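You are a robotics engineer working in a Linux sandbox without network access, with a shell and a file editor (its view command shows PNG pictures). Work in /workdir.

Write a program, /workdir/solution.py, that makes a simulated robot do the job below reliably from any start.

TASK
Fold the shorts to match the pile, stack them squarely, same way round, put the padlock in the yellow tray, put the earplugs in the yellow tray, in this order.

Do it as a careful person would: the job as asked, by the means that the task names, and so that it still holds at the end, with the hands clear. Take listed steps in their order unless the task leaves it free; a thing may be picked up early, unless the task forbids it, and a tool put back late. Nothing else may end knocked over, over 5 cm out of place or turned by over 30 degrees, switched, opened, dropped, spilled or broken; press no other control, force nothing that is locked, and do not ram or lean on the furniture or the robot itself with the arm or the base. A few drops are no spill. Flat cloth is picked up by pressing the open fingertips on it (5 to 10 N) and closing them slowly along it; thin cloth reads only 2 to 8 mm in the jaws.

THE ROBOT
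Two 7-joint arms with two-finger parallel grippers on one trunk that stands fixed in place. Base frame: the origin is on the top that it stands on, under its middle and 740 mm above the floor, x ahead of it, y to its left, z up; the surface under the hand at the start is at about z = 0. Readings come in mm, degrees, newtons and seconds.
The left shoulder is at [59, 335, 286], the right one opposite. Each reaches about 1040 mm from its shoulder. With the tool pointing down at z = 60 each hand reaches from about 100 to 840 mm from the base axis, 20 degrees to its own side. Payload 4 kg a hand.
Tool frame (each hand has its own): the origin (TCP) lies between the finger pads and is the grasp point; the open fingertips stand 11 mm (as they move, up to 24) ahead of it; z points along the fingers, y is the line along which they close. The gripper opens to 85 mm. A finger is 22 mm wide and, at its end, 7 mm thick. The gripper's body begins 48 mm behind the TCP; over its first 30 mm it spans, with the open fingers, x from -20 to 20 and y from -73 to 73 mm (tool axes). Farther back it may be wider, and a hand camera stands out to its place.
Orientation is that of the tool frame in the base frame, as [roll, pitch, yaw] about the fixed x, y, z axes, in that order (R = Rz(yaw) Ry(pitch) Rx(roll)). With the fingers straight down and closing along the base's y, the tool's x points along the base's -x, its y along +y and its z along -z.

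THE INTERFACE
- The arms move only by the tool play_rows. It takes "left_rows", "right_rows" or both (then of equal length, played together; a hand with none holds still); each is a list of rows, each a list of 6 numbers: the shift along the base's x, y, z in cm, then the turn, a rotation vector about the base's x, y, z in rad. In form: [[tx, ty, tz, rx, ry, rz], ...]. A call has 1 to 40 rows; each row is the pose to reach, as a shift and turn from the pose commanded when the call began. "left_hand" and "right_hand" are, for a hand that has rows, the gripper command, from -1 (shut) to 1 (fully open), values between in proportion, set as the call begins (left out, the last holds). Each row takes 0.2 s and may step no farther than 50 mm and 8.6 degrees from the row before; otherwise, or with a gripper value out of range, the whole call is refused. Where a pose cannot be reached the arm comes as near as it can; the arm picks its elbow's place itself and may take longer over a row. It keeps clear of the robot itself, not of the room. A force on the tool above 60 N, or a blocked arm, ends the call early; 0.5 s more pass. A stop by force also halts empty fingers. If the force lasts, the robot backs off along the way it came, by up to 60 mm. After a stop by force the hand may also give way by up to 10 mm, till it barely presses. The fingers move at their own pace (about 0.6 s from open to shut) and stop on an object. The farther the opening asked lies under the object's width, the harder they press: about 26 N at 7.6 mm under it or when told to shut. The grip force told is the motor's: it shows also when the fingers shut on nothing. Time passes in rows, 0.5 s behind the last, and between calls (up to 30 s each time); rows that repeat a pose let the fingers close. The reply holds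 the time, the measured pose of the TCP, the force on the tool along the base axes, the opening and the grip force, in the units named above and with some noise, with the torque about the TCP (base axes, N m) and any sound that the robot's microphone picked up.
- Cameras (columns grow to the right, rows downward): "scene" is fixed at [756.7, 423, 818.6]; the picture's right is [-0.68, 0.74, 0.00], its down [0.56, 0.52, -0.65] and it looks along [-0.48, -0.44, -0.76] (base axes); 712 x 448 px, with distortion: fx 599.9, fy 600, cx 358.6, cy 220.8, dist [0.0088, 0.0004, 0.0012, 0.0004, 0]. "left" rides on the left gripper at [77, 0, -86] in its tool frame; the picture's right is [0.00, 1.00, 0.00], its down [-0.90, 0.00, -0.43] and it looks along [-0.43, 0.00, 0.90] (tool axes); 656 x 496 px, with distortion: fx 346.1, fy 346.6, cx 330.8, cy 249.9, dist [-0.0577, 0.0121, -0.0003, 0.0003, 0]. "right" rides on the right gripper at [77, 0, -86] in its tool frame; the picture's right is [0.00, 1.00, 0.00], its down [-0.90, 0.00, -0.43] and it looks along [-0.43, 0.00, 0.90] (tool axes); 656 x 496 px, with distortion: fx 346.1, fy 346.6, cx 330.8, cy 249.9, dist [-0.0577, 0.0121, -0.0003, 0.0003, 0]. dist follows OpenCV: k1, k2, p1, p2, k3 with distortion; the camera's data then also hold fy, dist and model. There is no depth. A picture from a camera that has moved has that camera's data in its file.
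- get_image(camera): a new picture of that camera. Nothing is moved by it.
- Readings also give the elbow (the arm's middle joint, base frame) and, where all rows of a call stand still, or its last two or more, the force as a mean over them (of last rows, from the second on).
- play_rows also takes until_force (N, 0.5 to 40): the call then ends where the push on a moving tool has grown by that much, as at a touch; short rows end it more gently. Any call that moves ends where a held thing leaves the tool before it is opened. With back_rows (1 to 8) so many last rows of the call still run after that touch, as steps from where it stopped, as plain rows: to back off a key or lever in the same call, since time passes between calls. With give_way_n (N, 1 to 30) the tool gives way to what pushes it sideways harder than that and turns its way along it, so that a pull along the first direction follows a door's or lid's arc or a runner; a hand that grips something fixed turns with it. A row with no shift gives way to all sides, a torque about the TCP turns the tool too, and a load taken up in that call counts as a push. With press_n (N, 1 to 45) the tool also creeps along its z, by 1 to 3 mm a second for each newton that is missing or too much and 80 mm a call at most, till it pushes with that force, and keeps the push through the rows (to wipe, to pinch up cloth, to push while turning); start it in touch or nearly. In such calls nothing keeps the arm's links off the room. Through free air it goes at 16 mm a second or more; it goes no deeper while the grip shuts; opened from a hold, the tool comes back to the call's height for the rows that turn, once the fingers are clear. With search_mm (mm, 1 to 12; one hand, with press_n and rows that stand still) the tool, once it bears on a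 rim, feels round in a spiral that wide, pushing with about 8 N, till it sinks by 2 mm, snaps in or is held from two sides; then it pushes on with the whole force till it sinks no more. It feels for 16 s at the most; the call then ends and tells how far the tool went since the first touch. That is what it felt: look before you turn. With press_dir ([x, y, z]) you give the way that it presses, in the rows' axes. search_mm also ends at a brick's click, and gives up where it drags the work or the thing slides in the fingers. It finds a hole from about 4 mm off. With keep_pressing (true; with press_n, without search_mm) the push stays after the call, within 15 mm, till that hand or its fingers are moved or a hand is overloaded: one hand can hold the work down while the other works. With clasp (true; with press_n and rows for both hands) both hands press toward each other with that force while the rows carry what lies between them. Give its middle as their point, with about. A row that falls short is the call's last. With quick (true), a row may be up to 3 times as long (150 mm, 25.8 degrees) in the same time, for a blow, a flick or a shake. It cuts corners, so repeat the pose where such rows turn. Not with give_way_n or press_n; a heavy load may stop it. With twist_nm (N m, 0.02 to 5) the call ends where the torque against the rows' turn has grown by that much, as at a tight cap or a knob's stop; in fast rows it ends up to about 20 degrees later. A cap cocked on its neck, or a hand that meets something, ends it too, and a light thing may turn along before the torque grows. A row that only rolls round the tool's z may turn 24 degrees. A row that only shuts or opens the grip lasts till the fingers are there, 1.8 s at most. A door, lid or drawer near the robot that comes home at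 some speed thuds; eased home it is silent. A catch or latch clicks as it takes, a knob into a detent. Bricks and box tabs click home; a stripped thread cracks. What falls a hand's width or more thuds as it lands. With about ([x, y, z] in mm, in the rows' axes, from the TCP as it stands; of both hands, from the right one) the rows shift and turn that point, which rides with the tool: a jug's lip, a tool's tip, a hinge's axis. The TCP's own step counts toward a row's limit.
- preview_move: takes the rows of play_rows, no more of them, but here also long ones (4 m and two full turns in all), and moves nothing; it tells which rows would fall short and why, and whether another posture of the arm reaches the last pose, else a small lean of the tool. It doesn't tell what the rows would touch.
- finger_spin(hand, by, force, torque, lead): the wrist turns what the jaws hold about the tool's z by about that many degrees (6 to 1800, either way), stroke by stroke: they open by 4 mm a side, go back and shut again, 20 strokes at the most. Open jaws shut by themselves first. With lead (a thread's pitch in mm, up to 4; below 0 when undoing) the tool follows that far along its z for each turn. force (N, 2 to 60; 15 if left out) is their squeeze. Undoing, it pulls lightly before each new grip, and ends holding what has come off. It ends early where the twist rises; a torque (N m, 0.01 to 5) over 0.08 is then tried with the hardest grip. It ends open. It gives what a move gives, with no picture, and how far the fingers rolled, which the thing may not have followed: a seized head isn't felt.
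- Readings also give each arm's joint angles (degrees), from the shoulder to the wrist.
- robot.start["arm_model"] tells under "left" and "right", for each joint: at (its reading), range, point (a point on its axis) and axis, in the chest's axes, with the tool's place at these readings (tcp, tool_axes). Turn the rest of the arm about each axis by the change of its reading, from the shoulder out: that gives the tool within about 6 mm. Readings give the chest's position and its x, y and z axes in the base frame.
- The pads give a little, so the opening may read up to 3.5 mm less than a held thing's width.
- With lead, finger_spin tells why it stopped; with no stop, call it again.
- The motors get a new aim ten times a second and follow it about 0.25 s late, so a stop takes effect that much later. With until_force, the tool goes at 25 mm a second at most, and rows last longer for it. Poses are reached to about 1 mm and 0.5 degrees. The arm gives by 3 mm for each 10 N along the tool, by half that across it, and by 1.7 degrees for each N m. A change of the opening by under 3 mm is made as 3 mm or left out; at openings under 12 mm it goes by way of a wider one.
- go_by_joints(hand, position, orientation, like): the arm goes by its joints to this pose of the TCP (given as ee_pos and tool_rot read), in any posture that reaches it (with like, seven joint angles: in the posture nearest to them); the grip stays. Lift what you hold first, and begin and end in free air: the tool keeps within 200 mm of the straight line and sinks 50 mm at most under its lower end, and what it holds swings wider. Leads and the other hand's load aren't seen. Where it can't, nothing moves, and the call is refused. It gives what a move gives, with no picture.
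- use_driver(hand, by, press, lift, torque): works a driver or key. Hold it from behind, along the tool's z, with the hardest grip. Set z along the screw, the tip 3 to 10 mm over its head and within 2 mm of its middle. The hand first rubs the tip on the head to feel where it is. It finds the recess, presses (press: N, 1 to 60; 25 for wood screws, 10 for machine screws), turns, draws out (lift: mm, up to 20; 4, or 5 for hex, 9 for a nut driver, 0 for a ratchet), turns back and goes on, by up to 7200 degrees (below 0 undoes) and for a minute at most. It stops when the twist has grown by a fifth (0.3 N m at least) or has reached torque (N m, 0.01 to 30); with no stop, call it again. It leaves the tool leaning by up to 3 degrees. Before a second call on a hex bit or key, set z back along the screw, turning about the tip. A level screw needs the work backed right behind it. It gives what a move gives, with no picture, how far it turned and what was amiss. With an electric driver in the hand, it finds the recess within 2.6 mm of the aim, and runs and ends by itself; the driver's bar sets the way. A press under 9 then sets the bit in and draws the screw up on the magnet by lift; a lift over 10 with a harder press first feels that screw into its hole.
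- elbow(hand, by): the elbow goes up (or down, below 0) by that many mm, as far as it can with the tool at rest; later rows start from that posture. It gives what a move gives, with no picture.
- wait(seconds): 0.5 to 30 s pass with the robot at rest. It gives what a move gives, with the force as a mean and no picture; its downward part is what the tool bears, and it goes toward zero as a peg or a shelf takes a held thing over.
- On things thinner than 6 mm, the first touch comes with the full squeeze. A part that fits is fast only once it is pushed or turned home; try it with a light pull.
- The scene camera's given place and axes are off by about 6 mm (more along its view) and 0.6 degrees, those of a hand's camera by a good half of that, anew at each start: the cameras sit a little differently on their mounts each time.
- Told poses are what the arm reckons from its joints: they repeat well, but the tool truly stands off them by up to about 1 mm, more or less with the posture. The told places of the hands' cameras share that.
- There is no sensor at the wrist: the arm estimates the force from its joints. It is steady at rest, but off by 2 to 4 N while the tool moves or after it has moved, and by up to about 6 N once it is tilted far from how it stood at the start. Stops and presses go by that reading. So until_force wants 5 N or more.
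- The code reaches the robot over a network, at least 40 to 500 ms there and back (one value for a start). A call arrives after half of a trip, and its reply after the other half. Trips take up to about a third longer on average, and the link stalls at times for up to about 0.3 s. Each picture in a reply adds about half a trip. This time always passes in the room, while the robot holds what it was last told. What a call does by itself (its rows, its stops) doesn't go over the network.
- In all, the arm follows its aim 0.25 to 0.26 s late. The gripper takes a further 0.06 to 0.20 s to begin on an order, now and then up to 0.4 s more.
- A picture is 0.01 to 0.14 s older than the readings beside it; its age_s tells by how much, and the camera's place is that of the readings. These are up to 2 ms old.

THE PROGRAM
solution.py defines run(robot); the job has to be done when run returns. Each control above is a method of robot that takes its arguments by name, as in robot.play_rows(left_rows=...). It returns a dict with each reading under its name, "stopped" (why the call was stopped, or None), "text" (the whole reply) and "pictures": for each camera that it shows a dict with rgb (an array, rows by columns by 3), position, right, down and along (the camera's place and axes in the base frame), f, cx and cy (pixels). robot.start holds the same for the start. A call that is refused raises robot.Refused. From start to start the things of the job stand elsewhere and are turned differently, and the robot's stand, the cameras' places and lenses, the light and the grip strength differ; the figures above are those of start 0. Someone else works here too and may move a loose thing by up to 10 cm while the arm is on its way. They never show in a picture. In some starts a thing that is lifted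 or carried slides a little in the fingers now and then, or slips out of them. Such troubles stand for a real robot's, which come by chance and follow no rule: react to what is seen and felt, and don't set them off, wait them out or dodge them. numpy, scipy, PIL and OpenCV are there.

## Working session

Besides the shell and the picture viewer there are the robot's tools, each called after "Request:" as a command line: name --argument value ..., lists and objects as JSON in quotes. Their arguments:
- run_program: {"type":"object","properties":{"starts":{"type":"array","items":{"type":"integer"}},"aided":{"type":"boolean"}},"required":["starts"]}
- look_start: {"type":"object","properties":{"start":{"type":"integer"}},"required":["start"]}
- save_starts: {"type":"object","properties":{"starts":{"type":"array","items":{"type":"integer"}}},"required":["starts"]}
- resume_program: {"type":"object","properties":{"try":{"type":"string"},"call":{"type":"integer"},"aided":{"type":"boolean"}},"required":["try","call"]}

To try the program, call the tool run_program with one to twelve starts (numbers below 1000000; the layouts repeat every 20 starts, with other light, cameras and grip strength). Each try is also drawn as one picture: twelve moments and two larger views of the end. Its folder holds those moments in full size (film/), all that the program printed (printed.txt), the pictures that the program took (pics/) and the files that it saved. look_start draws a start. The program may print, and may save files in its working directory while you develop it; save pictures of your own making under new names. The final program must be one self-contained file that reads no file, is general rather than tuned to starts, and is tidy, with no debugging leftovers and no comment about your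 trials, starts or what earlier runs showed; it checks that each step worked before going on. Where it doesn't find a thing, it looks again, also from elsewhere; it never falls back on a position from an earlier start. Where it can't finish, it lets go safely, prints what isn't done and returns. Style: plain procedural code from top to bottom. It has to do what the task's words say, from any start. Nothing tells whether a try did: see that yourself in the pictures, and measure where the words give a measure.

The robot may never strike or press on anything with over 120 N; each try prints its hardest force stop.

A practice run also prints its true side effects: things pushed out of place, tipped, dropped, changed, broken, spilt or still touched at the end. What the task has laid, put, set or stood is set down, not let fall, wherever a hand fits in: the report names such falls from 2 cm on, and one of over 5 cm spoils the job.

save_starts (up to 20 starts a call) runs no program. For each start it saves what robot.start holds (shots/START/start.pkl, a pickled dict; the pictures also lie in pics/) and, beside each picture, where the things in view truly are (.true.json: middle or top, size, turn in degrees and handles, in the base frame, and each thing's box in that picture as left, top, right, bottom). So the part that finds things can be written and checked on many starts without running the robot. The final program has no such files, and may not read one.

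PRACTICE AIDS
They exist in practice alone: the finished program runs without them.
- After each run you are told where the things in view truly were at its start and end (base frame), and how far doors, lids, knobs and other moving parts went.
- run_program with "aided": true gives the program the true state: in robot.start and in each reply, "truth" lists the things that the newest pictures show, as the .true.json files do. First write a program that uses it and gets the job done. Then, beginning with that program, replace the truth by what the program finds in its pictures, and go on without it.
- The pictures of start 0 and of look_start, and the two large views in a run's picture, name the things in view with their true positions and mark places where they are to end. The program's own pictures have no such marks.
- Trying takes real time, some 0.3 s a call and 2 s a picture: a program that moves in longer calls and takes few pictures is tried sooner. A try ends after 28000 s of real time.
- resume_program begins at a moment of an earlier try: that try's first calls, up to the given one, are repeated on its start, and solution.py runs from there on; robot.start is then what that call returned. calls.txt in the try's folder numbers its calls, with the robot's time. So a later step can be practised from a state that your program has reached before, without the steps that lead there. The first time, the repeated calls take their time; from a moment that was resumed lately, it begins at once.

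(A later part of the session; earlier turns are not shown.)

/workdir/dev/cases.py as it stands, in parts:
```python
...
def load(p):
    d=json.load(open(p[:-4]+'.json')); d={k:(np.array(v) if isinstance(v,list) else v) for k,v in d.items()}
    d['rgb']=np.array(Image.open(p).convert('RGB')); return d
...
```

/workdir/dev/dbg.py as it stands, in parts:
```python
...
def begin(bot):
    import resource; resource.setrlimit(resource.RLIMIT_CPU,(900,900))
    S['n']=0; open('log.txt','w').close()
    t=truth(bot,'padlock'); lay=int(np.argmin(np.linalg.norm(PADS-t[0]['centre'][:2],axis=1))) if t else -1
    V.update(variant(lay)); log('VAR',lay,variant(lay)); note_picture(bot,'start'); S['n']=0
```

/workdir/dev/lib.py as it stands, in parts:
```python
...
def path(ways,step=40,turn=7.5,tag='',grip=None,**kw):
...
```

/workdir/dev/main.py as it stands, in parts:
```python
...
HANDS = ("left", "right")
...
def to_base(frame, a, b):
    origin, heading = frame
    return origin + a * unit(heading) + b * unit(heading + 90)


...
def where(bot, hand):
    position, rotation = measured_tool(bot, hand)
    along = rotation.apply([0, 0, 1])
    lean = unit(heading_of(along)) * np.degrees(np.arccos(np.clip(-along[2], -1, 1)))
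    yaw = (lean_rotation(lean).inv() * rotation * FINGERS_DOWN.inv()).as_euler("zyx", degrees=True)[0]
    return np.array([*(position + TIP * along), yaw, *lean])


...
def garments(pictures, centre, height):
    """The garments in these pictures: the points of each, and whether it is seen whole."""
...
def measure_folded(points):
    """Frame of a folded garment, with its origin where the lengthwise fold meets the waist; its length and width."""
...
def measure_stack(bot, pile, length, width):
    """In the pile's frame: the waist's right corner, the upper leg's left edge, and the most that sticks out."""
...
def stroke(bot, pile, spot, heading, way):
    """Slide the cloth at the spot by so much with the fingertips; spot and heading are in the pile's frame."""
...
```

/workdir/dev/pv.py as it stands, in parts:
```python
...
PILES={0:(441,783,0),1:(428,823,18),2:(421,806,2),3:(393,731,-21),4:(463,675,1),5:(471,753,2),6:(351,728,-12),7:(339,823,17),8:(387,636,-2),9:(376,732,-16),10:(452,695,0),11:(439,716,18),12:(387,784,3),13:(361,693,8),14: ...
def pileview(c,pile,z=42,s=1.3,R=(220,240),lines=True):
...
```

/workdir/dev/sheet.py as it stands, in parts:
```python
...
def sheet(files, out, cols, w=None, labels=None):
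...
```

View /workdir/dev/s.jpg

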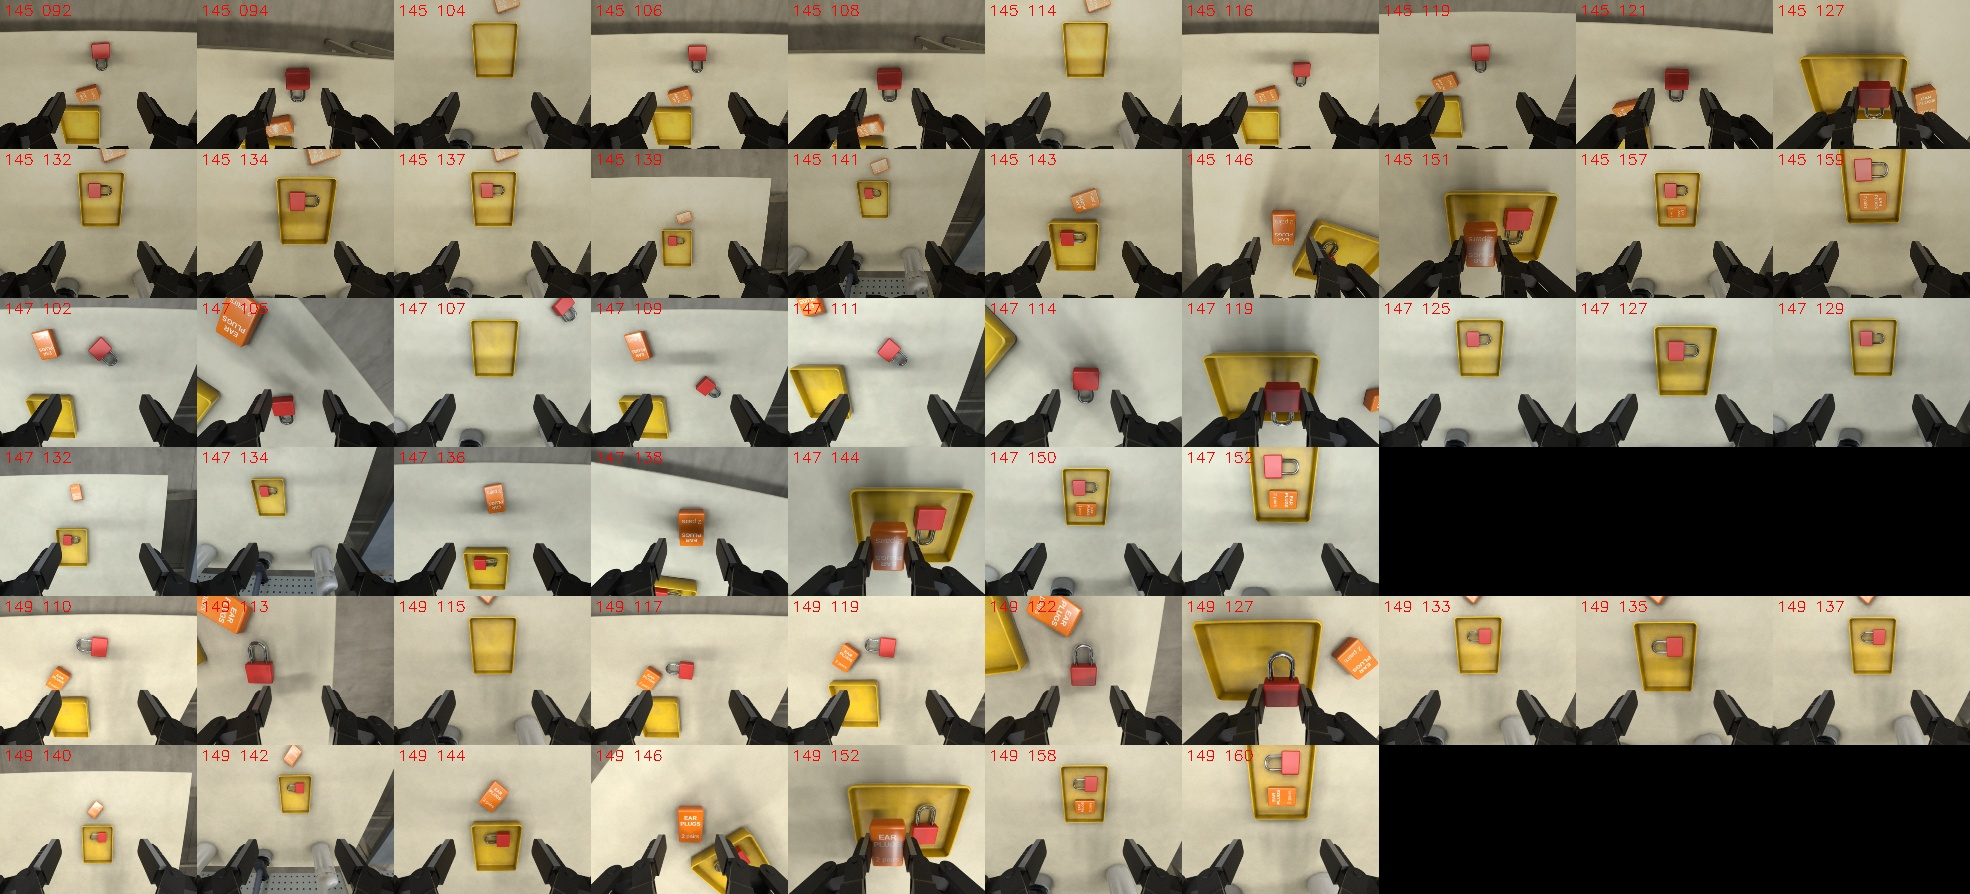

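```bash
cd /workdir && cat dev/pv.py | head -40; python3 - <<'EOF'
import sys; sys.path.insert(0,'/workdir/dev')
from pv import *
PILES[0]=(445,778,-1)
ims=[];lab=[]
for s in (146,147,148,149,150,151):
    fs=sorted(glob.glob(f'/workdir/runs/036_start{s}/pics/*_left.png'))
    for f in fs[12::2]:
        ims.append(pileview(load(f),PILES[s%20],s=1.0,R=(190,195))); lab.append(str(s)+' '+f.split('/')[-1][:3])
sheet(ims,'/workdir/dev/s.jpg',5,labels=lab)
EOF
```

```text
import sys,glob,cv2,numpy as np
sys.path.insert(0,'/workdir/dev')
from util import *; from sheet import sheet
PILES={0:(441,783,0),1:(428,823,18),2:(421,806,2),3:(393,731,-21),4:(463,675,1),5:(471,753,2),6:(351,728,-12),7:(339,823,17),8:(387,636,-2),9:(376,732,-16),10:(452,695,0),11:(439,716,18),12:(387,784,3),13:(361,693,8),14:(397,779,7),15:(431,793,4),16:(391,809,8),17:(437,727,20),18:(383,833,12),19:(392,800,5)}
def pileview(c,pile,z=42,s=1.3,R=(220,240),lines=True):
    cx,cy,th=pile; t=np.radians(th); U=np.array([np.cos(t),np.sin(t)]); V=np.array([-U[1],U[0]])
    vv,uu=np.meshgrid(np.arange(R[1],-R[1],-1/s),np.arange(-R[0],R[0],1/s),indexing='ij')
    Pp=np.dstack([cx+uu*U[0]+vv*V[0],cy+uu*U[1]+vv*V[1],np.full_like(uu,z)])
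    u,v=project(c,Pp)
    im=cv2.remap(c['rgb'],u.astype('f4'),v.astype('f4'),cv2.INTER_CUBIC)[:,:,::-1].copy()
    im=(255*(im/255.)**.75).astype('u1')
    f=lambda u,v:(int(round((u+R[0])*s)),int(round((R[1]-v)*s)))
    if lines:
        cv2.rectangle(im,f(-139,158.5),f(139,-158.5),(0,255,0),1)
        cv2.rectangle(im,f(-139-15,158.5+15),f(139+15,-158.5-15),(0,0,255),1)
    return im
if __name__=='__main__':
    ims=[];lab=[]
    for d in sorted(glob.glob(f'/workdir/runs/{sys.argv[1]}*')):
        s=int(d.split('start')[1]); f=sorted(glob.glob(d+'/pics/*_left.png'))[-1]
        ims.append(pileview(load(f),PILES[s%20])); lab.append(str(s))
    sheet(ims,'/workdir/dev/s.jpg',3,labels=lab)
```

View /workdir/dev/s.jpg

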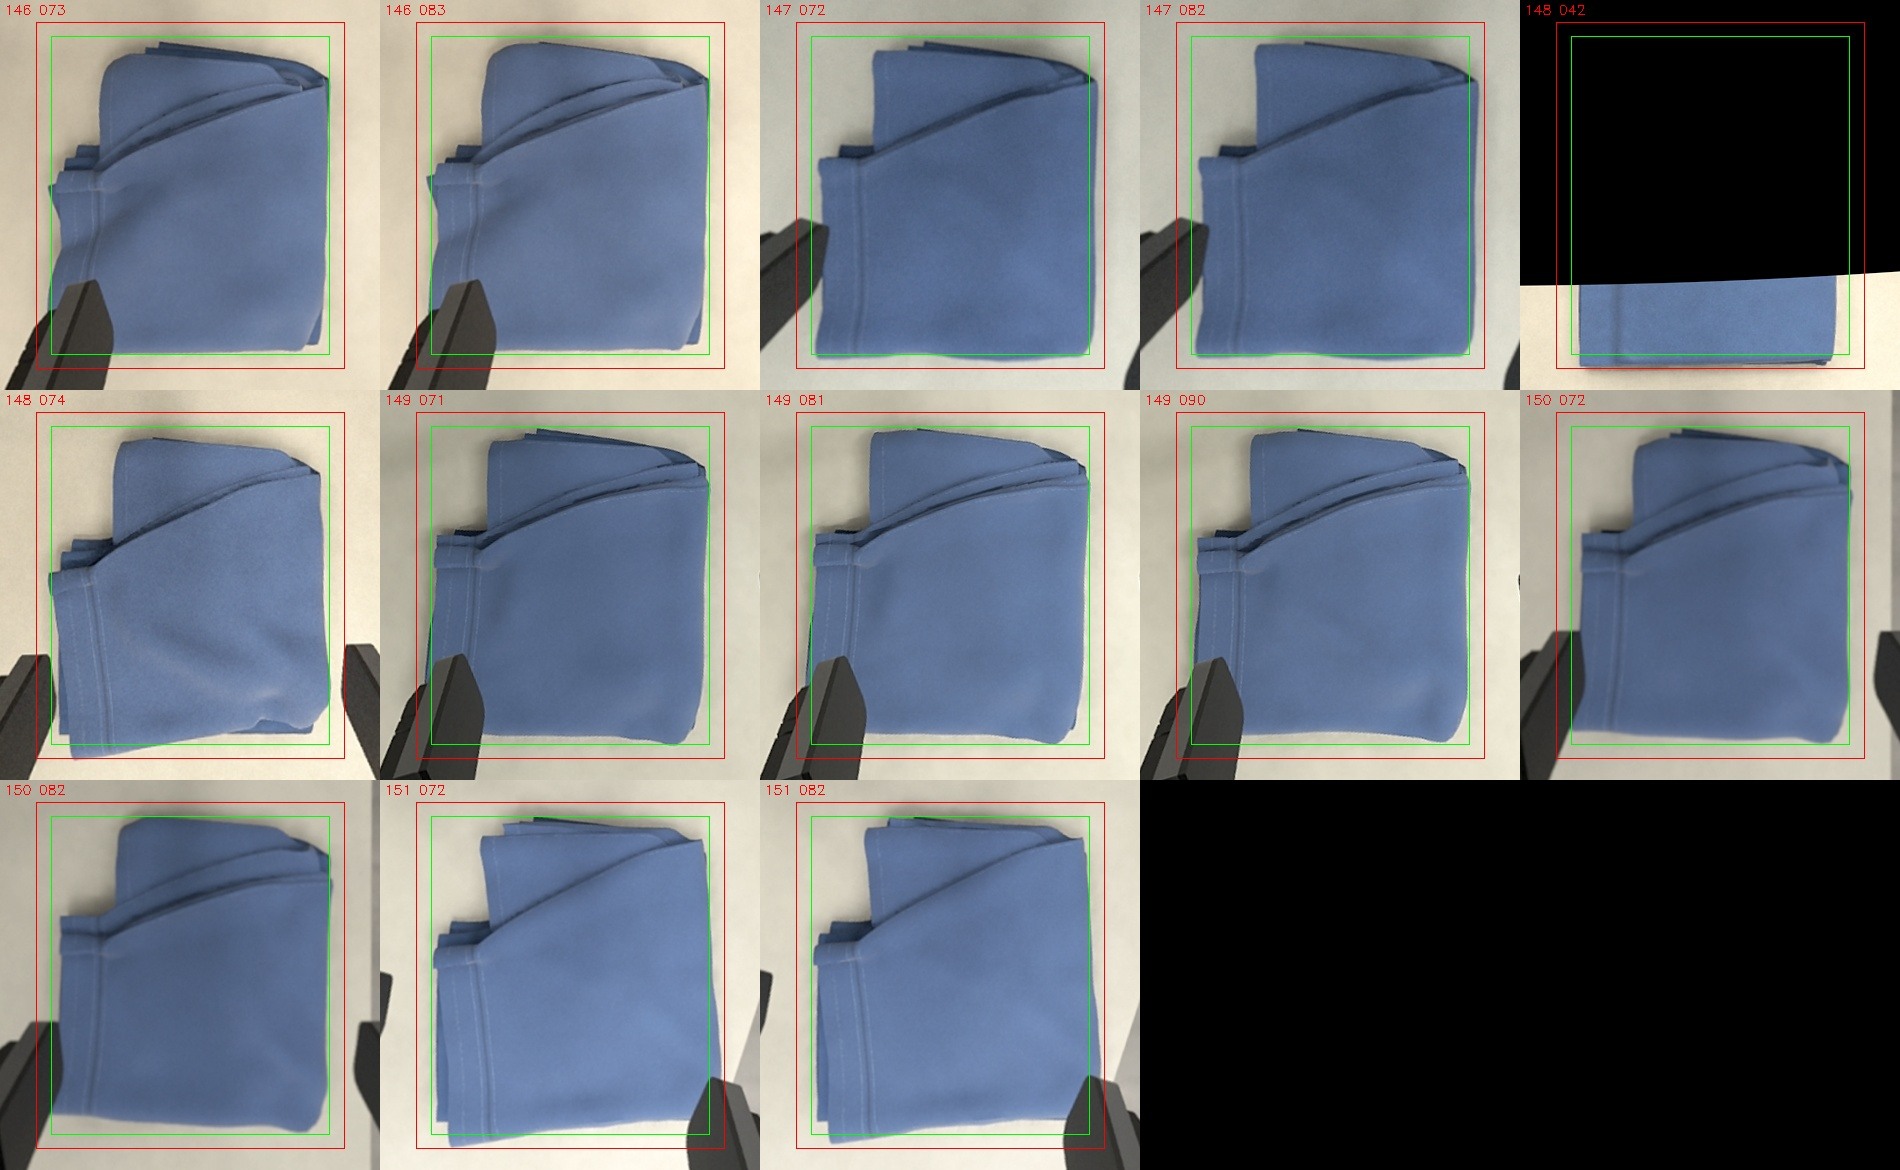

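```bash
cd /workdir && ls runs | tr '\n' ' '; echo; ls dev; cat dev/mk.sh; cat dev/var.py; cat dev/clean.py; grep -n DBG dev/main.py
```

```text
002_start8 003_start14 004_start0 004_start8 005_start1 005_start10 005_start2 005_start3 005_start4 005_start5 005_start6 005_start7 005_start9 006_start11 006_start12 006_start13 006_start14 006_start15 006_start16 006_start17 006_start18 006_start19 007_start8 008_start12 008_start19 008_start7 008_start8 009_start0 009_start1 009_start12 009_start14 009_start15 009_start16 009_start18 009_start19 009_start2 009_start3 009_start5 009_start7 010_start12 010_start14 010_start19 010_start3 010_start7 010_start8 013_start20 013_start21 013_start23 013_start24 013_start27 013_start28 013_start29 013_start31 013_start32 013_start34 013_start37 013_start38 014_start40 014_start41 014_start43 014_start44 014_start47 014_start48 014_start49 014_start51 014_start52 014_start54 014_start58 014_start59 015_start47 016_start47 017_start0 018_start40 018_start41 018_start43 018_start44 018_start47 018_start48 018_start49 018_start51 018_start52 018_start54 018_start58 018_start59 019_start42 019_start43 019_start45 019_start46 019_start47 019_start49 019_start50 019_start53 019_start55 019_start56 019_start57 019_start58 020_start60 020_start61 020_start62 020_start63 020_start64 020_start65 020_start66 020_start67 020_start68 020_start69 020_start70 020_start71 021_start63 021_start64 021_start68 021_start69 021_start72 021_start73 021_start74 021_start75 021_start76 021_start77 021_start78 021_start79 022_start104 022_start108 022_start124 022_start63 022_start64 022_start67 022_start68 022_start75 022_start76 022_start77 022_start78 022_start79 023_start80 023_start81 023_start82 023_start83 023_start84 023_start85 023_start86 023_start87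 023_start88 023_start89 023_start90 023_start91 024_start86 025_start86 026_start63 026_start67 026_start76 026_start77 026_start80 026_start84 026_start85 026_start86 026_start88 026_start89 026_start90 026_start91 027_start63 028_start63 028_start66 028_start71 028_start77 028_start80 028_start84 028_start85 028_start86 028_start88 028_start89 028_start90 028_start91 029_start140 029_start141 029_start142 029_start143 029_start92 029_start93 029_start94 029_start95 029_start96 029_start97 029_start98 029_start99 030_start98 031_start0 031_start1 031_start12 031_start14 031_start15 031_start16 031_start19 031_start2 032_start0 032_start1 032_start10 032_start12 032_start14 032_start15 032_start16 032_start2 033_start11 033_start17 033_start3 033_start4 033_start7 033_start8 034_start69 035_start69 036_start144 036_start145 036_start146 036_start147 036_start148 036_start149 036_start150 036_start151 036_start152 036_start153 036_start154 036_start155 
__pycache__
cache_020_start60.pkl
cache_020_start61.pkl
cache_020_start62.pkl
cache_020_start65.pkl
cache_020_start66.pkl
cache_020_start67.pkl
cache_020_start68.pkl
cache_020_start69.pkl
cache_020_start70.pkl
cache_020_start71.pkl
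cache_021_start63.pkl
cache_021_start69.pkl
cache_021_start72.pkl
cache_021_start73.pkl
cache_021_start74.pkl
cache_021_start75.pkl
cache_021_start76.pkl
cache_021_start77.pkl
cache_021_start78.pkl
cache_021_start79.pkl
cache_022_start104.pkl
cache_022_start108.pkl
cache_022_start124.pkl
cache_022_start63.pkl
cache_022_start64.pkl
cache_022_start67.pkl
cache_022_start68.pkl
cache_022_start75.pkl
cache_022_start76.pkl
cache_022_start77.pkl
cache_022_start78.pkl
cache_022_start79.pkl
cache_023_start80.pkl
cache_023_start81.pkl
cache_023_start82.pkl
cache_023_start83.pkl
cache_023_start84.pkl
cache_023_start85.pkl
cache_023_start86.pkl
cache_023_start87.pkl
cache_023_start88.pkl
cache_023_start89.pkl
cache_023_start90.pkl
cache_023_start91.pkl
cases.py
clean.py
clean_023.py
clean_029.py
clean_036.py
clean_out.py
crops.py
dbg.py
e1.py
e2.py
e3.py
e4.py
ed.py
ev.py
exp.py
exp2.py
exp3.py
exp4.py
exp5.py
exp6.py
hue.py
hv.py
kin.py
lg.py
lg.sh
lib.py
lib_old.py
main.py
main_019.py
main_020.py
main_021.py
main_022.py
main_027.py
main_029.py
main_033.py
mk.sh
mkexp.sh
off.py
pads.txt
pv.py
pv2.py
pv3.py
pvc.py
s.jpg
s1.png
s2.jpg
sheet.py
sq.py
st.py
st2.py
t1.py
t2.py
t3.py
t_h.py
t_hem.py
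t_neck.py
t_sh.py
t_sh2.py
t_sh3.py
t_tray.py
ta.py
tg.py
tp.py
tt.py
undef.py
util.py
var.py
#!/bin/bash
cat /workdir/dev/main.py /workdir/dev/dbg.py /workdir/dev/var.py > /workdir/solution.py; python3 -m py_compile /workdir/solution.py; date +%T
def variant(lay):
    return dict(peek='',clothonly=1)
import re,sys
s=open('/workdir/dev/main.py').read()
V=eval(re.search(r'V=(dict\(.*\))\n',open('/workdir/dev/dbg.py').read()).group(1))
s=''.join(l for l in s.splitlines(True) if '#DBG' not in l)
s=re.sub(r'V\["(\w+)"\]',lambda m:str(V[m.group(1)]),s).replace('+ -','- ').replace(' + 0,',',')
open(sys.argv[1],'w').write(s)
131:    note(bot, list(rows))  #DBG
187:        note(bot, [hand])  #DBG
189:        log("REFUSED", hand)  #DBG
198:    note_picture(bot, hand)  #DBG
207:    log("CALIB", hand, error.round(1))  #DBG
444:    peek(bot, "closed")  #DBG
468:        log("EDGE", hand, to_base(frame, *edges[hand]).round(1))  #DBG
492:    peek(bot, "laid")  #DBG
515:        log("FLAT", frame[0].round(1), round(frame[1], 1), round(length), {k: round(v) for k, v in half.items()}, len(flat) * 4)  #DBG
559:        log("PILE", pile[0][0].round(1), *np.round([pile[0][1], *pile[1:]], 1), len(points) * 4)  #DBG
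576:        log("HALF", to_base(frame, waist, edge[0]).round(1), round(frame[1], 1), round(len(a) / area, 3), edge.round(), round(gap + INSET), (b.max() - edge.min()).round())  #DBG
606:    log("DRAG", short, round(np.linalg.norm(stations[0][0] - stations[-1][0])))  #DBG
608:    peek(bot, "hang")  #DBG
611:    peek(bot, "over")  #DBG
613:    peek(bot, "lay")  #DBG
618:    peek(bot, "rfree")  #DBG
624:    peek(bot, "drag")  #DBG
655:    log("STACK", *np.round([a.min(), a.max() - length, b.min(), b.max() - width]), "corner", np.round([a[corner], b[corner]]), "leg", round(leg - width))  #DBG
656:    judge(bot)  #DBG
664:    log("STROKE", np.round(spot), heading, round(way))  #DBG
728:    log("ROOM", round(outside(tray, swept).min()), blocks)  #DBG
740:        log("GRIP slide", where(bot, "right")[2].round(), away.round())  #DBG
750:    log("TRAYAT", (yellow.sum() / max((seen & (beyond < 0)).sum(), 1)).round(2), ((yellow & (beyond > 10)).sum() / max(yellow.sum(), 1)).round(3))  #DBG
794:        log("THING", name, guess.round(1), round(thing["frame"][1]), thing["size"].round(), round(thing["misfit"]), "out", round(outside(tray, thing["outline"]).max()), "TRAY", tray_spot.round(1), round(tray["frame"][1]), tray["size"].round())  #DBG
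800:        log("AGAIN", again and (again["body"] - guess).round(1), again and again["size"].round())  #DBG
836:    begin(bot)  #DBG
840:        if V.get("clothonly"): return  #DBG
```

```bash
cd /workdir && cat dev/dbg.py; sed -n 1,60p dev/st2.py; python3 - <<'EOF'
import sys; sys.path.insert(0,'/workdir/dev')
from pv import *
PILES[0]=(445,778,-1)
ims=[];lab=[]
for r in ('023_start88','026_start88','028_start88','022_start108','022_start68','023_start91','026_start91','028_start91','028_start71','020_start71'):
    s=int(r.split('start')[1])
    fs=sorted(glob.glob(f'/workdir/runs/{r}/pics/*_left.png'))
    f=fs[-2]
    ims.append(pileview(load(f),PILES[s%20],s=1.0,R=(190,195))); lab.append(r)
sheet(ims,'/workdir/dev/s.jpg',5,labels=lab)
EOF
```

```text
# ======== development only
import time
V=dict(ha=26,hb=34,wa=16,wb=38,fa=-5,ga=36,gb=0,sk=35,tu=2,tv=7,tc=52)
S={}
PADS=np.array( [[598, -195], [513, -129], [536, -213], [544, -240], [522, -288], [594, -205], [532, -194], [563, -235], [612, -283], [591, -268], [580, -224], [555, -269], [554, -108], [520, -165], [514, -76], [510, -99], [524, -200], [524, -198], [546, -60], [513, -200]] )
def log(*a):
    with open('log.txt','a') as f: print(*a,file=f)
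KNOWN=('t:','left_','right_','chest','left joints','right joints')
def note(bot,hands):
    import sys
    r=bot['reply']; S['n']+=1
    f=sys._getframe(2); names=[]
    while f and f.f_code.co_name!='run': names.append(f.f_code.co_name); f=f.f_back
    tag=[n for n in names if n not in('travel','move','stay')][:1]
    s=' | '.join(f"{h[0]} {np.round(where(bot,h)[:3],1).tolist()} {np.round(where(bot,h)[3:]).astype(int).tolist()} F{r[h+'_force']} o{r[h+'_opening']} g{r[h+'_gripper_force']} j{[int(round(a)) for a in r[h+'_joint angles']]} e{[int(a) for a in r[h+'_elbow']]}" for h in hands).replace(', ',',')
    log(f"#{S['n']} t{r['t']}",*tag,s,*[l for l in r['text'].split('\n') if not l.startswith(KNOWN)])
def truth(bot,name): return [t for t in bot['reply'].get('truth',[]) if name in t['name']]
def short(v): return str(np.round(v).astype(int).tolist()).replace(' ','')
def note_picture(bot,cam):
    S['n']+=1; log(f"#{S['n']} pic {cam} {S.pop('tag','')}")
    for t in truth(bot,'work shorts'):
        line=' '.join(short(t[k]) for k in('centre','own_corners','top_z','neck'))
        if line!=S.get('line'): log('   TRUTH',line)
        S['line']=line
    for t in truth(bot,'folded'):
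        if t['centre'][2]>16 and S.get('pile')!=(t['centre'],t['yaw']): S['pile']=(t['centre'],t['yaw']); log('   TPILE',t['centre'],t['yaw'])
    for n in ('padlock','earplugs','yellow tray'):
        for t in truth(bot,n):
            if 'centre' in t and S.get(n)!=(t['centre'],t['yaw'],t['tilt']): S[n]=(t['centre'],t['yaw'],t['tilt']); log('   TOBJ',n,*S[n])
def peek(bot,tag,*cams):
    if tag in V.get('peek',''):
        for c in cams+('left',)+(('right',) if tag in V.get('peekr','') else ()): S['tag']=tag; snap(bot,c)
def judge(bot):
    for t in truth(bot,'work shorts'):
        if 'pile' in S:
            f=(np.array(S['pile'][0][:2]),wrap(S['pile'][1],90))
            log('JUDGE',*[short([*to_frame(f,np.array(p[:2])),p[2]]) for p in t['own_corners']+[t['neck'],t['centre']]],'top',t['top_z'],'corners',*[short(to_frame(f,np.array(p[:2]))) for p in t['corners']])
def begin(bot):
    import resource; resource.setrlimit(resource.RLIMIT_CPU,(900,900))
    S['n']=0; open('log.txt','w').close()
    t=truth(bot,'padlock'); lay=int(np.argmin(np.linalg.norm(PADS-t[0]['centre'][:2],axis=1))) if t else -1
    V.update(variant(lay)); log('VAR',lay,variant(lay)); note_picture(bot,'start'); S['n']=0
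import sys; sys.path.insert(0,'/workdir/dev')
from st import *
for d in runs(sys.argv[1]):
    T=truths(d); x,y,h=pile(d); txt=open(d+'/log.txt').read()
    m=re.search(r'DRAG (\d+) (\d+)',txt); 
    if not m: continue
    sh=float(m.group(1)); dd=float((re.findall(r"'dd': (\d+)",txt)+[45])[0]); dv=sh*np.array([np.cos(np.radians(dd)),np.sin(np.radians(dd)),0])
    print(d.split('/')[-1],'pile',(x,y,round(h)),m.group(0),re.search(r"'peek': '[^']*'(.*)}",txt).group(1).replace("'",'').replace(': ','='))
    for t in T:
        tag=t[0].split(':')[-1]
        if tag in('lay','rfree','drag','judge') or t is T[-1]:
            print('   ',tag.ljust(6),S(fr(np.vstack([t[2],t[4]]),np.array([x,y]),h)+(dv if tag in('lay','rfree') else 0)))
```

View /workdir/dev/s.jpg

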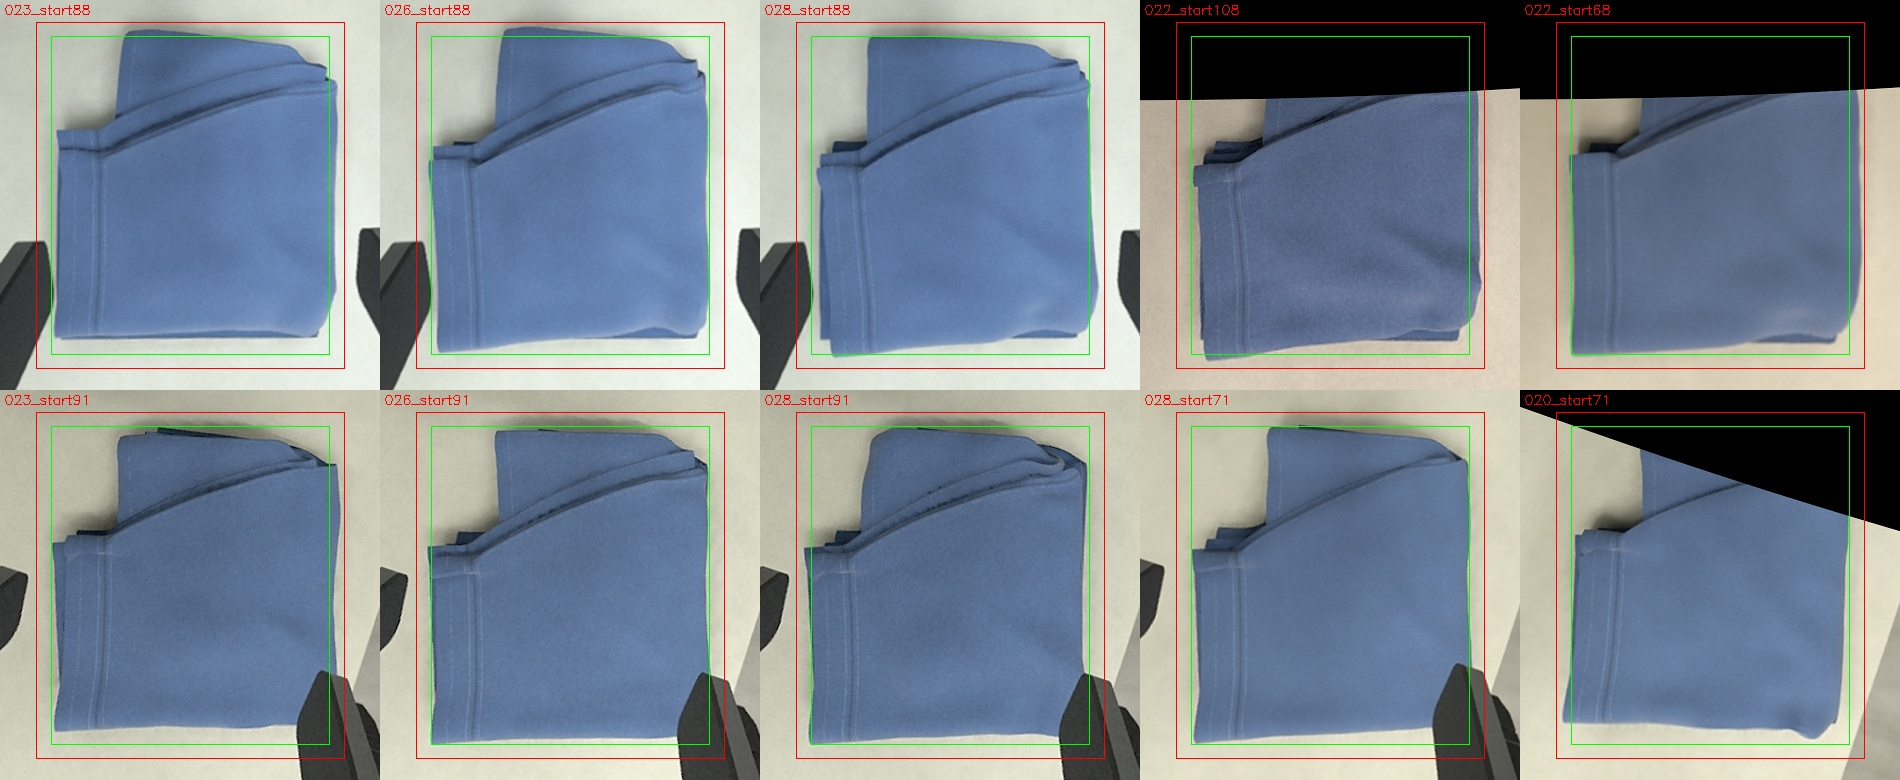

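```bash
cd /workdir && cat dev/mkexp.sh; cat dev/exp5.py | head -50; echo ----; cat dev/sq.py | head -50; echo; cat dev/util.py; cut -c1-60 runs/036_start148/calls.txt | sed -n 55,70p; ls runs/036_start148/pics/*_left.png | tr '\n' ' '; cut -c1-60 runs/036_start151/calls.txt | sed -n 55,72p
```

```text
#!/bin/bash
cat /workdir/dev/main.py /workdir/dev/dbg.py /workdir/dev/var.py /workdir/dev/exp2.py - > /workdir/solution.py; python3 -m py_compile /workdir/solution.py; date +%T

real_take = take_to_tray
def take_to_tray(bot, thing, grasp, tray, side):
    key = S['name']
    if S.get(('dropped', key)) or key not in S['drop']:
        return real_take(bot, thing, grasp, tray, side)
    S['dropped', key] = True
    rng = S['rng']; off = rng.uniform(23, 31)
    goal = tray['frame'][0] + 28 * side * unit(long_way(tray))
    pts = [grasp[:2] + t * (goal - grasp[:2]) for t in np.linspace(0, 1, 200)]
    xy = min(pts, key=lambda p: abs(outside(tray, p) - off))
    n = unit(heading_of([outside(tray, xy + [1, 0]) - outside(tray, xy), outside(tray, xy + [0, 1]) - outside(tray, xy)]))
    turn = yaw_near(heading_of(n) + 90 + rng.uniform(-15, 15)) - grasp[3]
    log('DROP', round(off), round(turn))
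    move(bot, {"right": shifted(grasp, z=LIFT)}, step=15)
    move(bot, {"right": pose(xy, grasp[2] + LIFT, grasp[3] + turn)}, step=25)
    move(bot, {"right": pose(xy + 20 * n, grasp[2] + LIFT, grasp[3] + turn)}, step=25)
    move(bot, {"right": pose(xy + 20 * n, 4, grasp[3] + turn)}, step=25)
    stay(bot, ['right'], 1, grip=opening(bot, 'right') + 10)
    move(bot, {"right": pose(xy + 20 * n, 40, grasp[3] + turn)}, step=25)
    stay(bot, ['right'], 1, grip=0)
    move(bot, {"right": [pose(xy + 56 * n, 40, grasp[3] + turn), pose(xy + 56 * n, 3, grasp[3] + turn), pose(xy + 26 * n, 3, grasp[3] + turn), pose(xy + 40 * n, 3, grasp[3] + turn)]}, step=10)
    stay(bot, ["right"], 1, grip=opening(bot, "right") + 12)
    travel(bot, {"right": shifted(where(bot, "right"), z=50)})
    stay(bot, ["right"], 1, grip=0)

real_choose = choose_grip
def choose_grip(thing, tray, blocks):
    if S['along'] and S.get(('dropped', S['name'])) and not S.get(('al', S['name'])):
        S['al', S['name']] = True; blocks = 1
    return real_choose(thing, tray, blocks)

def run(robot):
    bot = {"robot": robot, "reply": robot.start, "camera_error": {hand: np.zeros(2) for hand in HANDS}}
    begin(bot); S['rng'] = np.random.default_rng(int(abs(robot.start['right_ee_pos'][0] * 10))); S['drop'] = ('padlock', 'earplugs')
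    S['along'] = S['rng'].random() < 0.35; log('GRIP along', S['along'])
    take_posture(bot, "left", pose((400, 600), 260, 180))
    take_posture(bot, "right", view_pose("right", [530, -250], 380, 180, 0))
    try:
        tray_spot = find_tray(bot)
        S['name'] = 'padlock'; side = put_in_tray(bot, "padlock", tray_spot, 1)
        S['name'] = 'earplugs'; put_in_tray(bot, "earplugs", tray_spot, -side)
        print("Done.")
    except (RuntimeError, robot.Refused) as trouble:
        print("Stopped", trouble)
    stand_down(bot)
----
# strokes and their effect; sheet of first and last stack views
import sys,re,json; sys.path.insert(0,'/workdir/dev')
from pv import *
ims=[];lab=[]
for d in sorted(glob.glob(f'/workdir/runs/{sys.argv[1]}_*'),key=lambda d:int(d.split('start')[1])):
    s=int(d.split('start')[1]); print(s,open(d+'/printed.txt').read().strip()[:150]); n=0; idx=[]; p=PILES[s%20]; line=''
    fs=sorted(glob.glob(d+'/pics/*_left.png'))[1:]
    for l in open(d+'/log.txt'):
        if re.match(r'#\d+ pic left',l): n+=1
        if 'TPILE' in l:
            m=re.findall(r'-?[\d.]+',l); p=(float(m[0]),float(m[1]),(float(m[3])+45)%90-45)
        if l.startswith('STACK'): idx.append(n-2); line='   '+re.sub(r'\.0?(?=[ \]])','',l.strip()[6:])
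        if l.startswith('JUDGE'):
            P=[json.loads(x) for x in re.findall(r'\[[^\]]*\]',l)]; C=np.array(P[6:])
            print(line,'| hem',P[0][1],P[1][1],'waist',P[2][:2],P[3][:2],'neck',P[4][:2],'W',max(P[0][1],P[1][1],C[:,1].max())-min(C[:,1].min(),P[4][1]),'fold',C[:,0].max(),'top',re.search(r'top (\d+)',l).group(1)); line=''
        if l.startswith('STROKE'): print('      ',re.sub(r'\.(?=[ \]])','',l.strip()))
    if line: print(line)
    if idx: ims.append(pileview(load(fs[idx[-1]]),p,s=1.0,R=(190,195))); lab.append(str(s))
sheet(ims,'/workdir/dev/s.jpg',4,labels=lab)

import json, cv2, numpy as np
def load(f):
    c=json.load(open(f.replace('.png','.json')))
    c['rgb']=cv2.imread(f)[:,:,::-1].copy()
    return c
def project(c,P):
    P=np.asarray(P,float)-np.array(c['position'])
    z=P@np.array(c['along']); x=P@np.array(c['right'])/z; y=P@np.array(c['down'])/z
    k1,k2,p1,p2,k3=c.get('dist',[0]*5)
    r2=x*x+y*y; s=1+k1*r2+k2*r2*r2+k3*r2**3
    u=(x*s+2*p1*x*y+p2*(r2+2*x*x))*c['f']+c['cx']; v=(y*s+p1*(r2+2*y*y)+2*p2*x*y)*c.get('fy',c['f'])+c['cy']
    bad=(z<=1)|(r2>2.5)
    return np.where(bad,-1e4,u),np.where(bad,-1e4,v)
def top(c,z,x0,x1,y0,y1,s=1,grid=True):
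    X,Y=np.meshgrid(np.arange(x0,x1,1/s),np.arange(y0,y1,1/s),indexing='ij')
    u,v=project(c,np.dstack([X,Y,np.full_like(X,z)]))
    im=cv2.remap(c['rgb'],u.astype('f4'),v.astype('f4'),cv2.INTER_CUBIC)[:,:,::-1].copy()
    if grid:
        o=im.copy()
        for x in range(int(np.ceil(x0/50))*50,int(x1),50):
            cv2.line(o,(0,int((x-x0)*s)),(im.shape[1],int((x-x0)*s)),(0,255,255),1)
        for y in range(int(np.ceil(y0/50))*50,int(y1),50):
            cv2.line(o,(int((y-y0)*s),0),(int((y-y0)*s),im.shape[0]),(0,255,255),1)
        im=cv2.addWeighted(im,.75,o,.25,0)
        for x in range(int(np.ceil(x0/50))*50,int(x1),50): cv2.putText(im,str(x),(0,int((x-x0)*s)+4),0,.4,(0,0,255),1)
        for y in range(int(np.ceil(y0/50))*50,int(y1),50): cv2.putText(im,str(y),(int((y-y0)*s)-12,im.shape[0]-4),0,.4,(0,0,255),1)
    return im
def ray(c,u,v):
    K=np.array([[c['f'],0,c['cx']],[0,c.get('fy',c['f']),c['cy']],[0,0,1.]])
    x,y=cv2.undistortPoints(np.array([[[u,v]]],float),K,np.array(c['dist'],float))[0,0]
    d=x*np.array(c['right'])+y*np.array(c['down'])+np.array(c['along'])
    return np.array(c['position']),d/np.linalg.norm(d)
def tri(*obs):
    A=np.zeros((3,3));b=np.zeros(3)
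    for c,u,v in obs:
        o,d=ray(c,u,v);M=np.eye(3)-np.outer(d,d);A+=M;b+=M@o
    return np.linalg.solve(A,b)
55 119.8 s play_rows
56 121.1 s play_rows
57 124.7 s play_rows
58 124.8 s get_image
59 126.5 s play_rows
60 126.7 s get_image
61 129.1 s play_rows
62 129.2 s get_image
63 130.7 s play_rows
64 130.8 s get_image
65 132.8 s play_rows
66 132.9 s get_image
67 136.5 s play_rows
68 136.6 s get_image
69 140.3 s play_rows
70 140.5 s get_image
runs/036_start148/pics/000_left.png runs/036_start148/pics/006_left.png runs/036_start148/pics/008_left.png runs/036_start148/pics/010_left.png runs/036_start148/pics/013_left.png runs/036_start148/pics/015_left.png runs/036_start148/pics/028_left.png runs/036_start148/pics/030_left.png runs/036_start148/pics/033_left.png runs/036_start148/pics/035_left.png runs/036_start148/pics/037_left.png runs/036_start148/pics/040_left.png runs/036_start148/pics/042_left.png runs/036_start148/pics/045_left.png runs/036_start148/pics/074_left.png runs/036_start148/pics/077_left.png 55 123.4 s get_image
56 125.0 s play_rows
57 125.2 s get_image
58 128.4 s play_rows
59 130.2 s play_rows
60 131.7 s play_rows
61 133.2 s play_rows
62 135.8 s play_rows
63 135.9 s get_image
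64 137.5 s play_rows
65 137.6 s get_image
66 140.8 s play_rows
67 141.0 s get_image
68 143.4 s play_rows
69 143.5 s get_image
70 145.6 s play_rows
71 145.7 s get_image
72 149.3 s play_rows
```

```bash
cd /workdir && cat > dev/state.py <<'EOF'
# camera error and pile frame of a run, worked out offline from its pictures
import sys,glob; sys.path.insert(0,'/workdir/dev')
from util import *; import clean_036 as M
def ld(f,err=(0,0),yaw=180):
    c=load(f)
    for k in('position','right','down','along'): c[k]=np.array(c[k],float)
    c['position']=c['position']-np.append(M.to_base((0,yaw-180),*err),0); return c
def state(d):
    fs=sorted(glob.glob(d+'/pics/*_left.png')); num=[int(f.split('/')[-1][:3]) for f in fs]
    i=next(k for k in range(2,len(fs)) if num[k]-num[k-1]>8)
    def big(ps,c,h,rng): 
        return max([p for p,w in M.garments(ps,np.array(c),h) if rng[0]<p[:,1].mean()<rng[1]],key=len)
    A=big([ld(f) for f in fs[i:i+2]],(420,250),8,(-400,520)).mean(0); B=big([ld(f) for f in fs[i+2:i+4]],(420,250),8,(-400,520)).mean(0)
    err=np.linalg.solve([[1,1],[-1,1]],A-B)
    P=big([ld(f,err,270) for f in fs[i+4:i+6]],(420,700),25,(520,1300))
    pile=M.measure_folded(P)
    j=next(k for k in range(i+4,len(fs)) if num[k]-num[k-1]>15)
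    return err,pile,[[ld(f,err,270) for f in fs[k:k+2]] for k in range(j,len(fs),2)]
def stack(ps,pile):
    M.survey=lambda *a:ps
    return M.measure_stack(None,*pile)
if __name__=='__main__':
    for d in sorted(glob.glob(f'/workdir/runs/{sys.argv[1]}*'),key=lambda d:int(d.split('start')[1])):
        err,pile,views=state(d)
        print(d.split('/')[-1],err.round(1).tolist(),pile[0][0].round(1).tolist(),*np.round([pile[0][1],*pile[1:]],1),end=' | ')
        for ps in views:
            (a,b),leg,over=stack(ps,pile); print(f'corner {a:.0f},{b:.0f} leg {leg-pile[2]:.0f} over {over:.0f}',end=' | ')
        print()
EOF
python3 dev/state.py 036; python3 dev/state.py 029
```

```text
036_start144 [1.0, -1.4] [333.4, 516.5] 2.2 270.8 307.8 | corner -5,-3 leg 4 over 9 | 
036_start145 [1.5, -1.5] [341.2, 595.2] 2.3 265.1 305.1 | corner 8,-7 leg -4 over 7 | 
036_start146 [-1.8, -1.3] [186.0, 606.3] -12.7 270.4 308.2 | corner -4,6 leg -11 over 6 | corner -5,10 leg -0 over 8 | 
036_start147 [0.2, -0.9] [252.6, 635.9] 15.2 273.4 311.3 | corner 11,-3 leg -8 over 8 | corner 9,-1 leg -1 over 8 | 
036_start148 [-5.7, 4.8] [249.1, 487.5] -2.3 266.4 306.8 | corner 20,-11 leg -0 over 15 | 
036_start149 [3.9, -0.8] [202.6, 621.6] -16.7 270.6 307.7 | corner -11,10 leg -10 over 12 | corner -10,10 leg -0 over 11 | corner 1,3 leg -1 over 4 | 
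036_start150 [5.1, -4.0] [318.0, 540.0] 0.0 268.0 308.0 | corner -6,6 leg -10 over 6 | corner -8,16 leg 1 over 8 | 
036_start151 [4.7, 8.8] [361.1, 524.9] 18.1 274.6 310.7 | corner 22,-11 leg -7 over 14 | corner 23,-9 leg -1 over 14 | 
036_start152 [2.7, 2.4] [263.4, 621.2] 3.4 270.2 307.3 | corner 16,1 leg -1 over 12 | 
036_start153 [0.8, 3.6] [249.4, 517.3] 8.1 275.5 312.8 | corner 5,4 leg -3 over 4 | 
036_start154 [7.9, 1.1] [280.0, 609.7] 5.9 269.5 311.6 | corner 2,3 leg -3 over 4 | 
036_start155 [6.0, 0.7] [310.0, 628.8] 4.6 269.2 308.1 | corner -10,3 leg 10 over 10 | 
029_start92 [1.5, 0.3] [264.1, 622.6] 3.4 267.5 307.8 | corner 16,-7 leg -2 over 8 | 
029_start93 [2.1, 7.1] [250.7, 522.3] 7.1 270.4 309.6 | corner 18,-8 leg -15 over 9 | corner 17,0 leg 2 over 4 | 
029_start94 [-2.9, -0.6] [281.0, 612.0] 5.8 267.7 309.4 | corner 17,-4 leg 10 over 8 | 
029_start95 [1.5, -3.3] [307.2, 628.4] 4.4 271.9 310.5 | corner -4,6 leg 5 over 6 | 
029_start96 [-1.0, -0.6] [278.8, 638.2] 8.0 266.8 308.5 | corner 7,2 leg 4 over 5 | 
029_start97 [2.2, -2.6] [363.5, 535.7] 20.3 268.9 308.2 | corner 2,3 leg -3 over 3 | 
029_start98 [-0.8, 2.6] [281.7, 652.3] 11.3 271.6 309.5 | corner 14,-5 leg 5 over 5 | 
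029_start99 [2.0, -2.6] [273.9, 634.9] 4.7 268.3 308.0 | corner -4,15 leg 5 over 5 | 
029_start140 [3.6, 0.9] [306.0, 627.0] -1.2 271.1 309.3 | corner 7,6 leg -0 over 5 | 
029_start141 [2.3, -2.9] [345.7, 635.8] 17.7 268.4 306.1 | corner -1,5 leg 4 over 3 | 
029_start142 [2.2, -0.1] [291.5, 646.8] 2.3 274.2 307.3 | corner 5,7 leg -5 over 9 | 
029_start143 [-2.9, 3.1] [209.8, 636.3] -21.6 270.7 308.9 | corner 18,-10 leg 2 over 10 | 
```

```bash
cd /workdir && cat > dev/exp7.py <<'EOF'

def run(robot):
    bot = {"robot": robot, "reply": robot.start, "camera_error": {hand: np.zeros(2) for hand in HANDS}}
    begin(bot)
    T = [([-5.7, 4.8], [249.1, 487.5], -2.3, 266.4, 306.8), ([4.7, 8.8], [361.1, 524.9], 18.1, 274.6, 310.7),
         ([-2.9, 3.1], [209.8, 636.3], -21.6, 270.7, 308.9), ([-2.9, -0.6], [281.0, 612.0], 5.8, 267.7, 309.4),
         ([1.5, 0.3], [264.1, 622.6], 3.4, 267.5, 307.8)]
    here = where(bot, 'left')
    err, o, h, length, width = T[WHICH]
    bot['camera_error']['left'] += err; pile = (np.array(o), h)
    (a, b), leg, overhang = measure_stack(bot, pile, length, width)
    for spot, heading, way in PLAN:
        stroke(bot, pile, spot, heading, way)
        (a, b), leg, overhang = measure_stack(bot, pile, length, width)
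EOF
cat > dev/mk7.sh <<'EOF'
#!/bin/bash
( cat /workdir/dev/main.py /workdir/dev/dbg.py /workdir/dev/var.py /workdir/dev/exp7.py; echo "WHICH=$1; PLAN=$2" ) > /workdir/solution.py; python3 -m py_compile /workdir/solution.py; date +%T
EOF
chmod +x dev/mk7.sh; dev/mk7.sh 0 "[((65,35),170,12),((65,35),150,6)]"
```

```text
10:09:29
```

Request:
resume_program --try "036_start148" --call 56 --aided true

```text
start 148: the program ran to its end; ended at 152 s after 20 calls; force stops 0; side effects: none; picture: runs/037_start148/film.png
truly, at the start (base frame, mm): blue work shorts middle [372.0, 95.0, 3.0], its own corners (two of the hem, then the upper outer ends) [[610.0, -222.0, 7.0], [610.0, 412.0, 7.0], [130.0, 293.0, 7.0], [131.0, -100.0, 11.0]], the middle of its top edge [130.0, 95.0, 2.0], 100% lying open; padlock middle [612.0, -283.0, 9.0], turned -137.0 degrees; issue tray top [380.0, -295.0, 4.0], turned 90.0 degrees; earplugs middle [512.0, -266.0, 10.0], turned 79.0 degrees; yellow tray middle [380.0, -295.0, 13.0], turned 90.0 degrees
truly, at the end (base frame, mm): blue work shorts middle [400.0, 618.0, 42.0], its own corners (two of the hem, then the upper outer ends) [[341.0, 779.0, 33.0], [326.0, 792.0, 25.0], [246.0, 661.0, 34.0], [249.0, 657.0, 53.0]], the middle of its top edge [262.0, 474.0, 44.0], 30% lying open; padlock middle [612.0, -283.0, 9.0], turned -137.0 degrees; issue tray top [380.0, -295.0, 4.0], turned 90.0 degrees; earplugs middle [512.0, -266.0, 10.0], turned 79.0 degrees; folded blue shorts middle [387.0, 636.0, 24.0], turned 88.0 degrees; folded blue shorts middle [393.0, 642.0, 8.0], turned 86.0 degrees; yellow tray middle [380.0, -295.0, 13.0], turned 90.0 degrees
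```

```bash
cd /workdir && cat > dev/r7.py <<'EOF'
import sys; sys.path.insert(0,'/workdir/dev')
from pv import *
ims=[];lab=[]
for r in sys.argv[1:]:
  for d in sorted(glob.glob(f'/workdir/runs/{r}*')):
    s=int(d.split('start')[1]); print(d)
    for l in open(d+'/log.txt'):
        if l.startswith(('STACK','JUDGE','STROKE')): print('  ',l.strip())
    fs=sorted(glob.glob(d+'/pics/*_left.png'))
    fs=fs[len(fs)%2:]
    for f in fs[::2]:
        ims.append(pileview(load(f),PILES[s%20],s=1.0,R=(190,195))); lab.append(d.split('/')[-1]+' '+f.split('/')[-1][:3])
sheet(ims,'/workdir/dev/s.jpg',min(len(ims),4),labels=lab)
EOF
python3 dev/r7.py 037; ls runs/037*/pics
```

```text
/workdir/runs/037_start148
   STACK -3.0 9.0 -13.0 -2.0 corner [ 20. -11.] leg -1
   JUDGE [-51,141,33] [-66,153,25] [-141,16,37] [-134,7,55] [-111,-171,42] [17,-17,42] top 68.0 corners [-66,153] [-111,-171] [132,-126] [120,129]
   STROKE [65 35] 170 12
   STACK -6.0 7.0 -10.0 -1.0 corner [12. -8.] leg 0
   JUDGE [-51,141,33] [-66,154,25] [-142,20,34] [-138,15,54] [-119,-167,42] [14,-18,42] top 66.0 corners [-66,154] [-119,-167] [131,-131] [134,119]
   STROKE [65 35] 150 6
   STACK -7.0 5.0 -10.0 -1.0 corner [12. -8.] leg 0
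   JUDGE [-51,141,33] [-66,154,25] [-142,20,34] [-139,16,53] [-119,-166,44] [14,-18,42] top 66.0 corners [-66,154] [-119,-166] [130,-133] [134,119]
075_left.json
075_left.png
078_left.json
078_left.png
085_left.json
085_left.png
087_left.json
087_left.png
094_left.json
094_left.png
097_left.json
097_left.png
```

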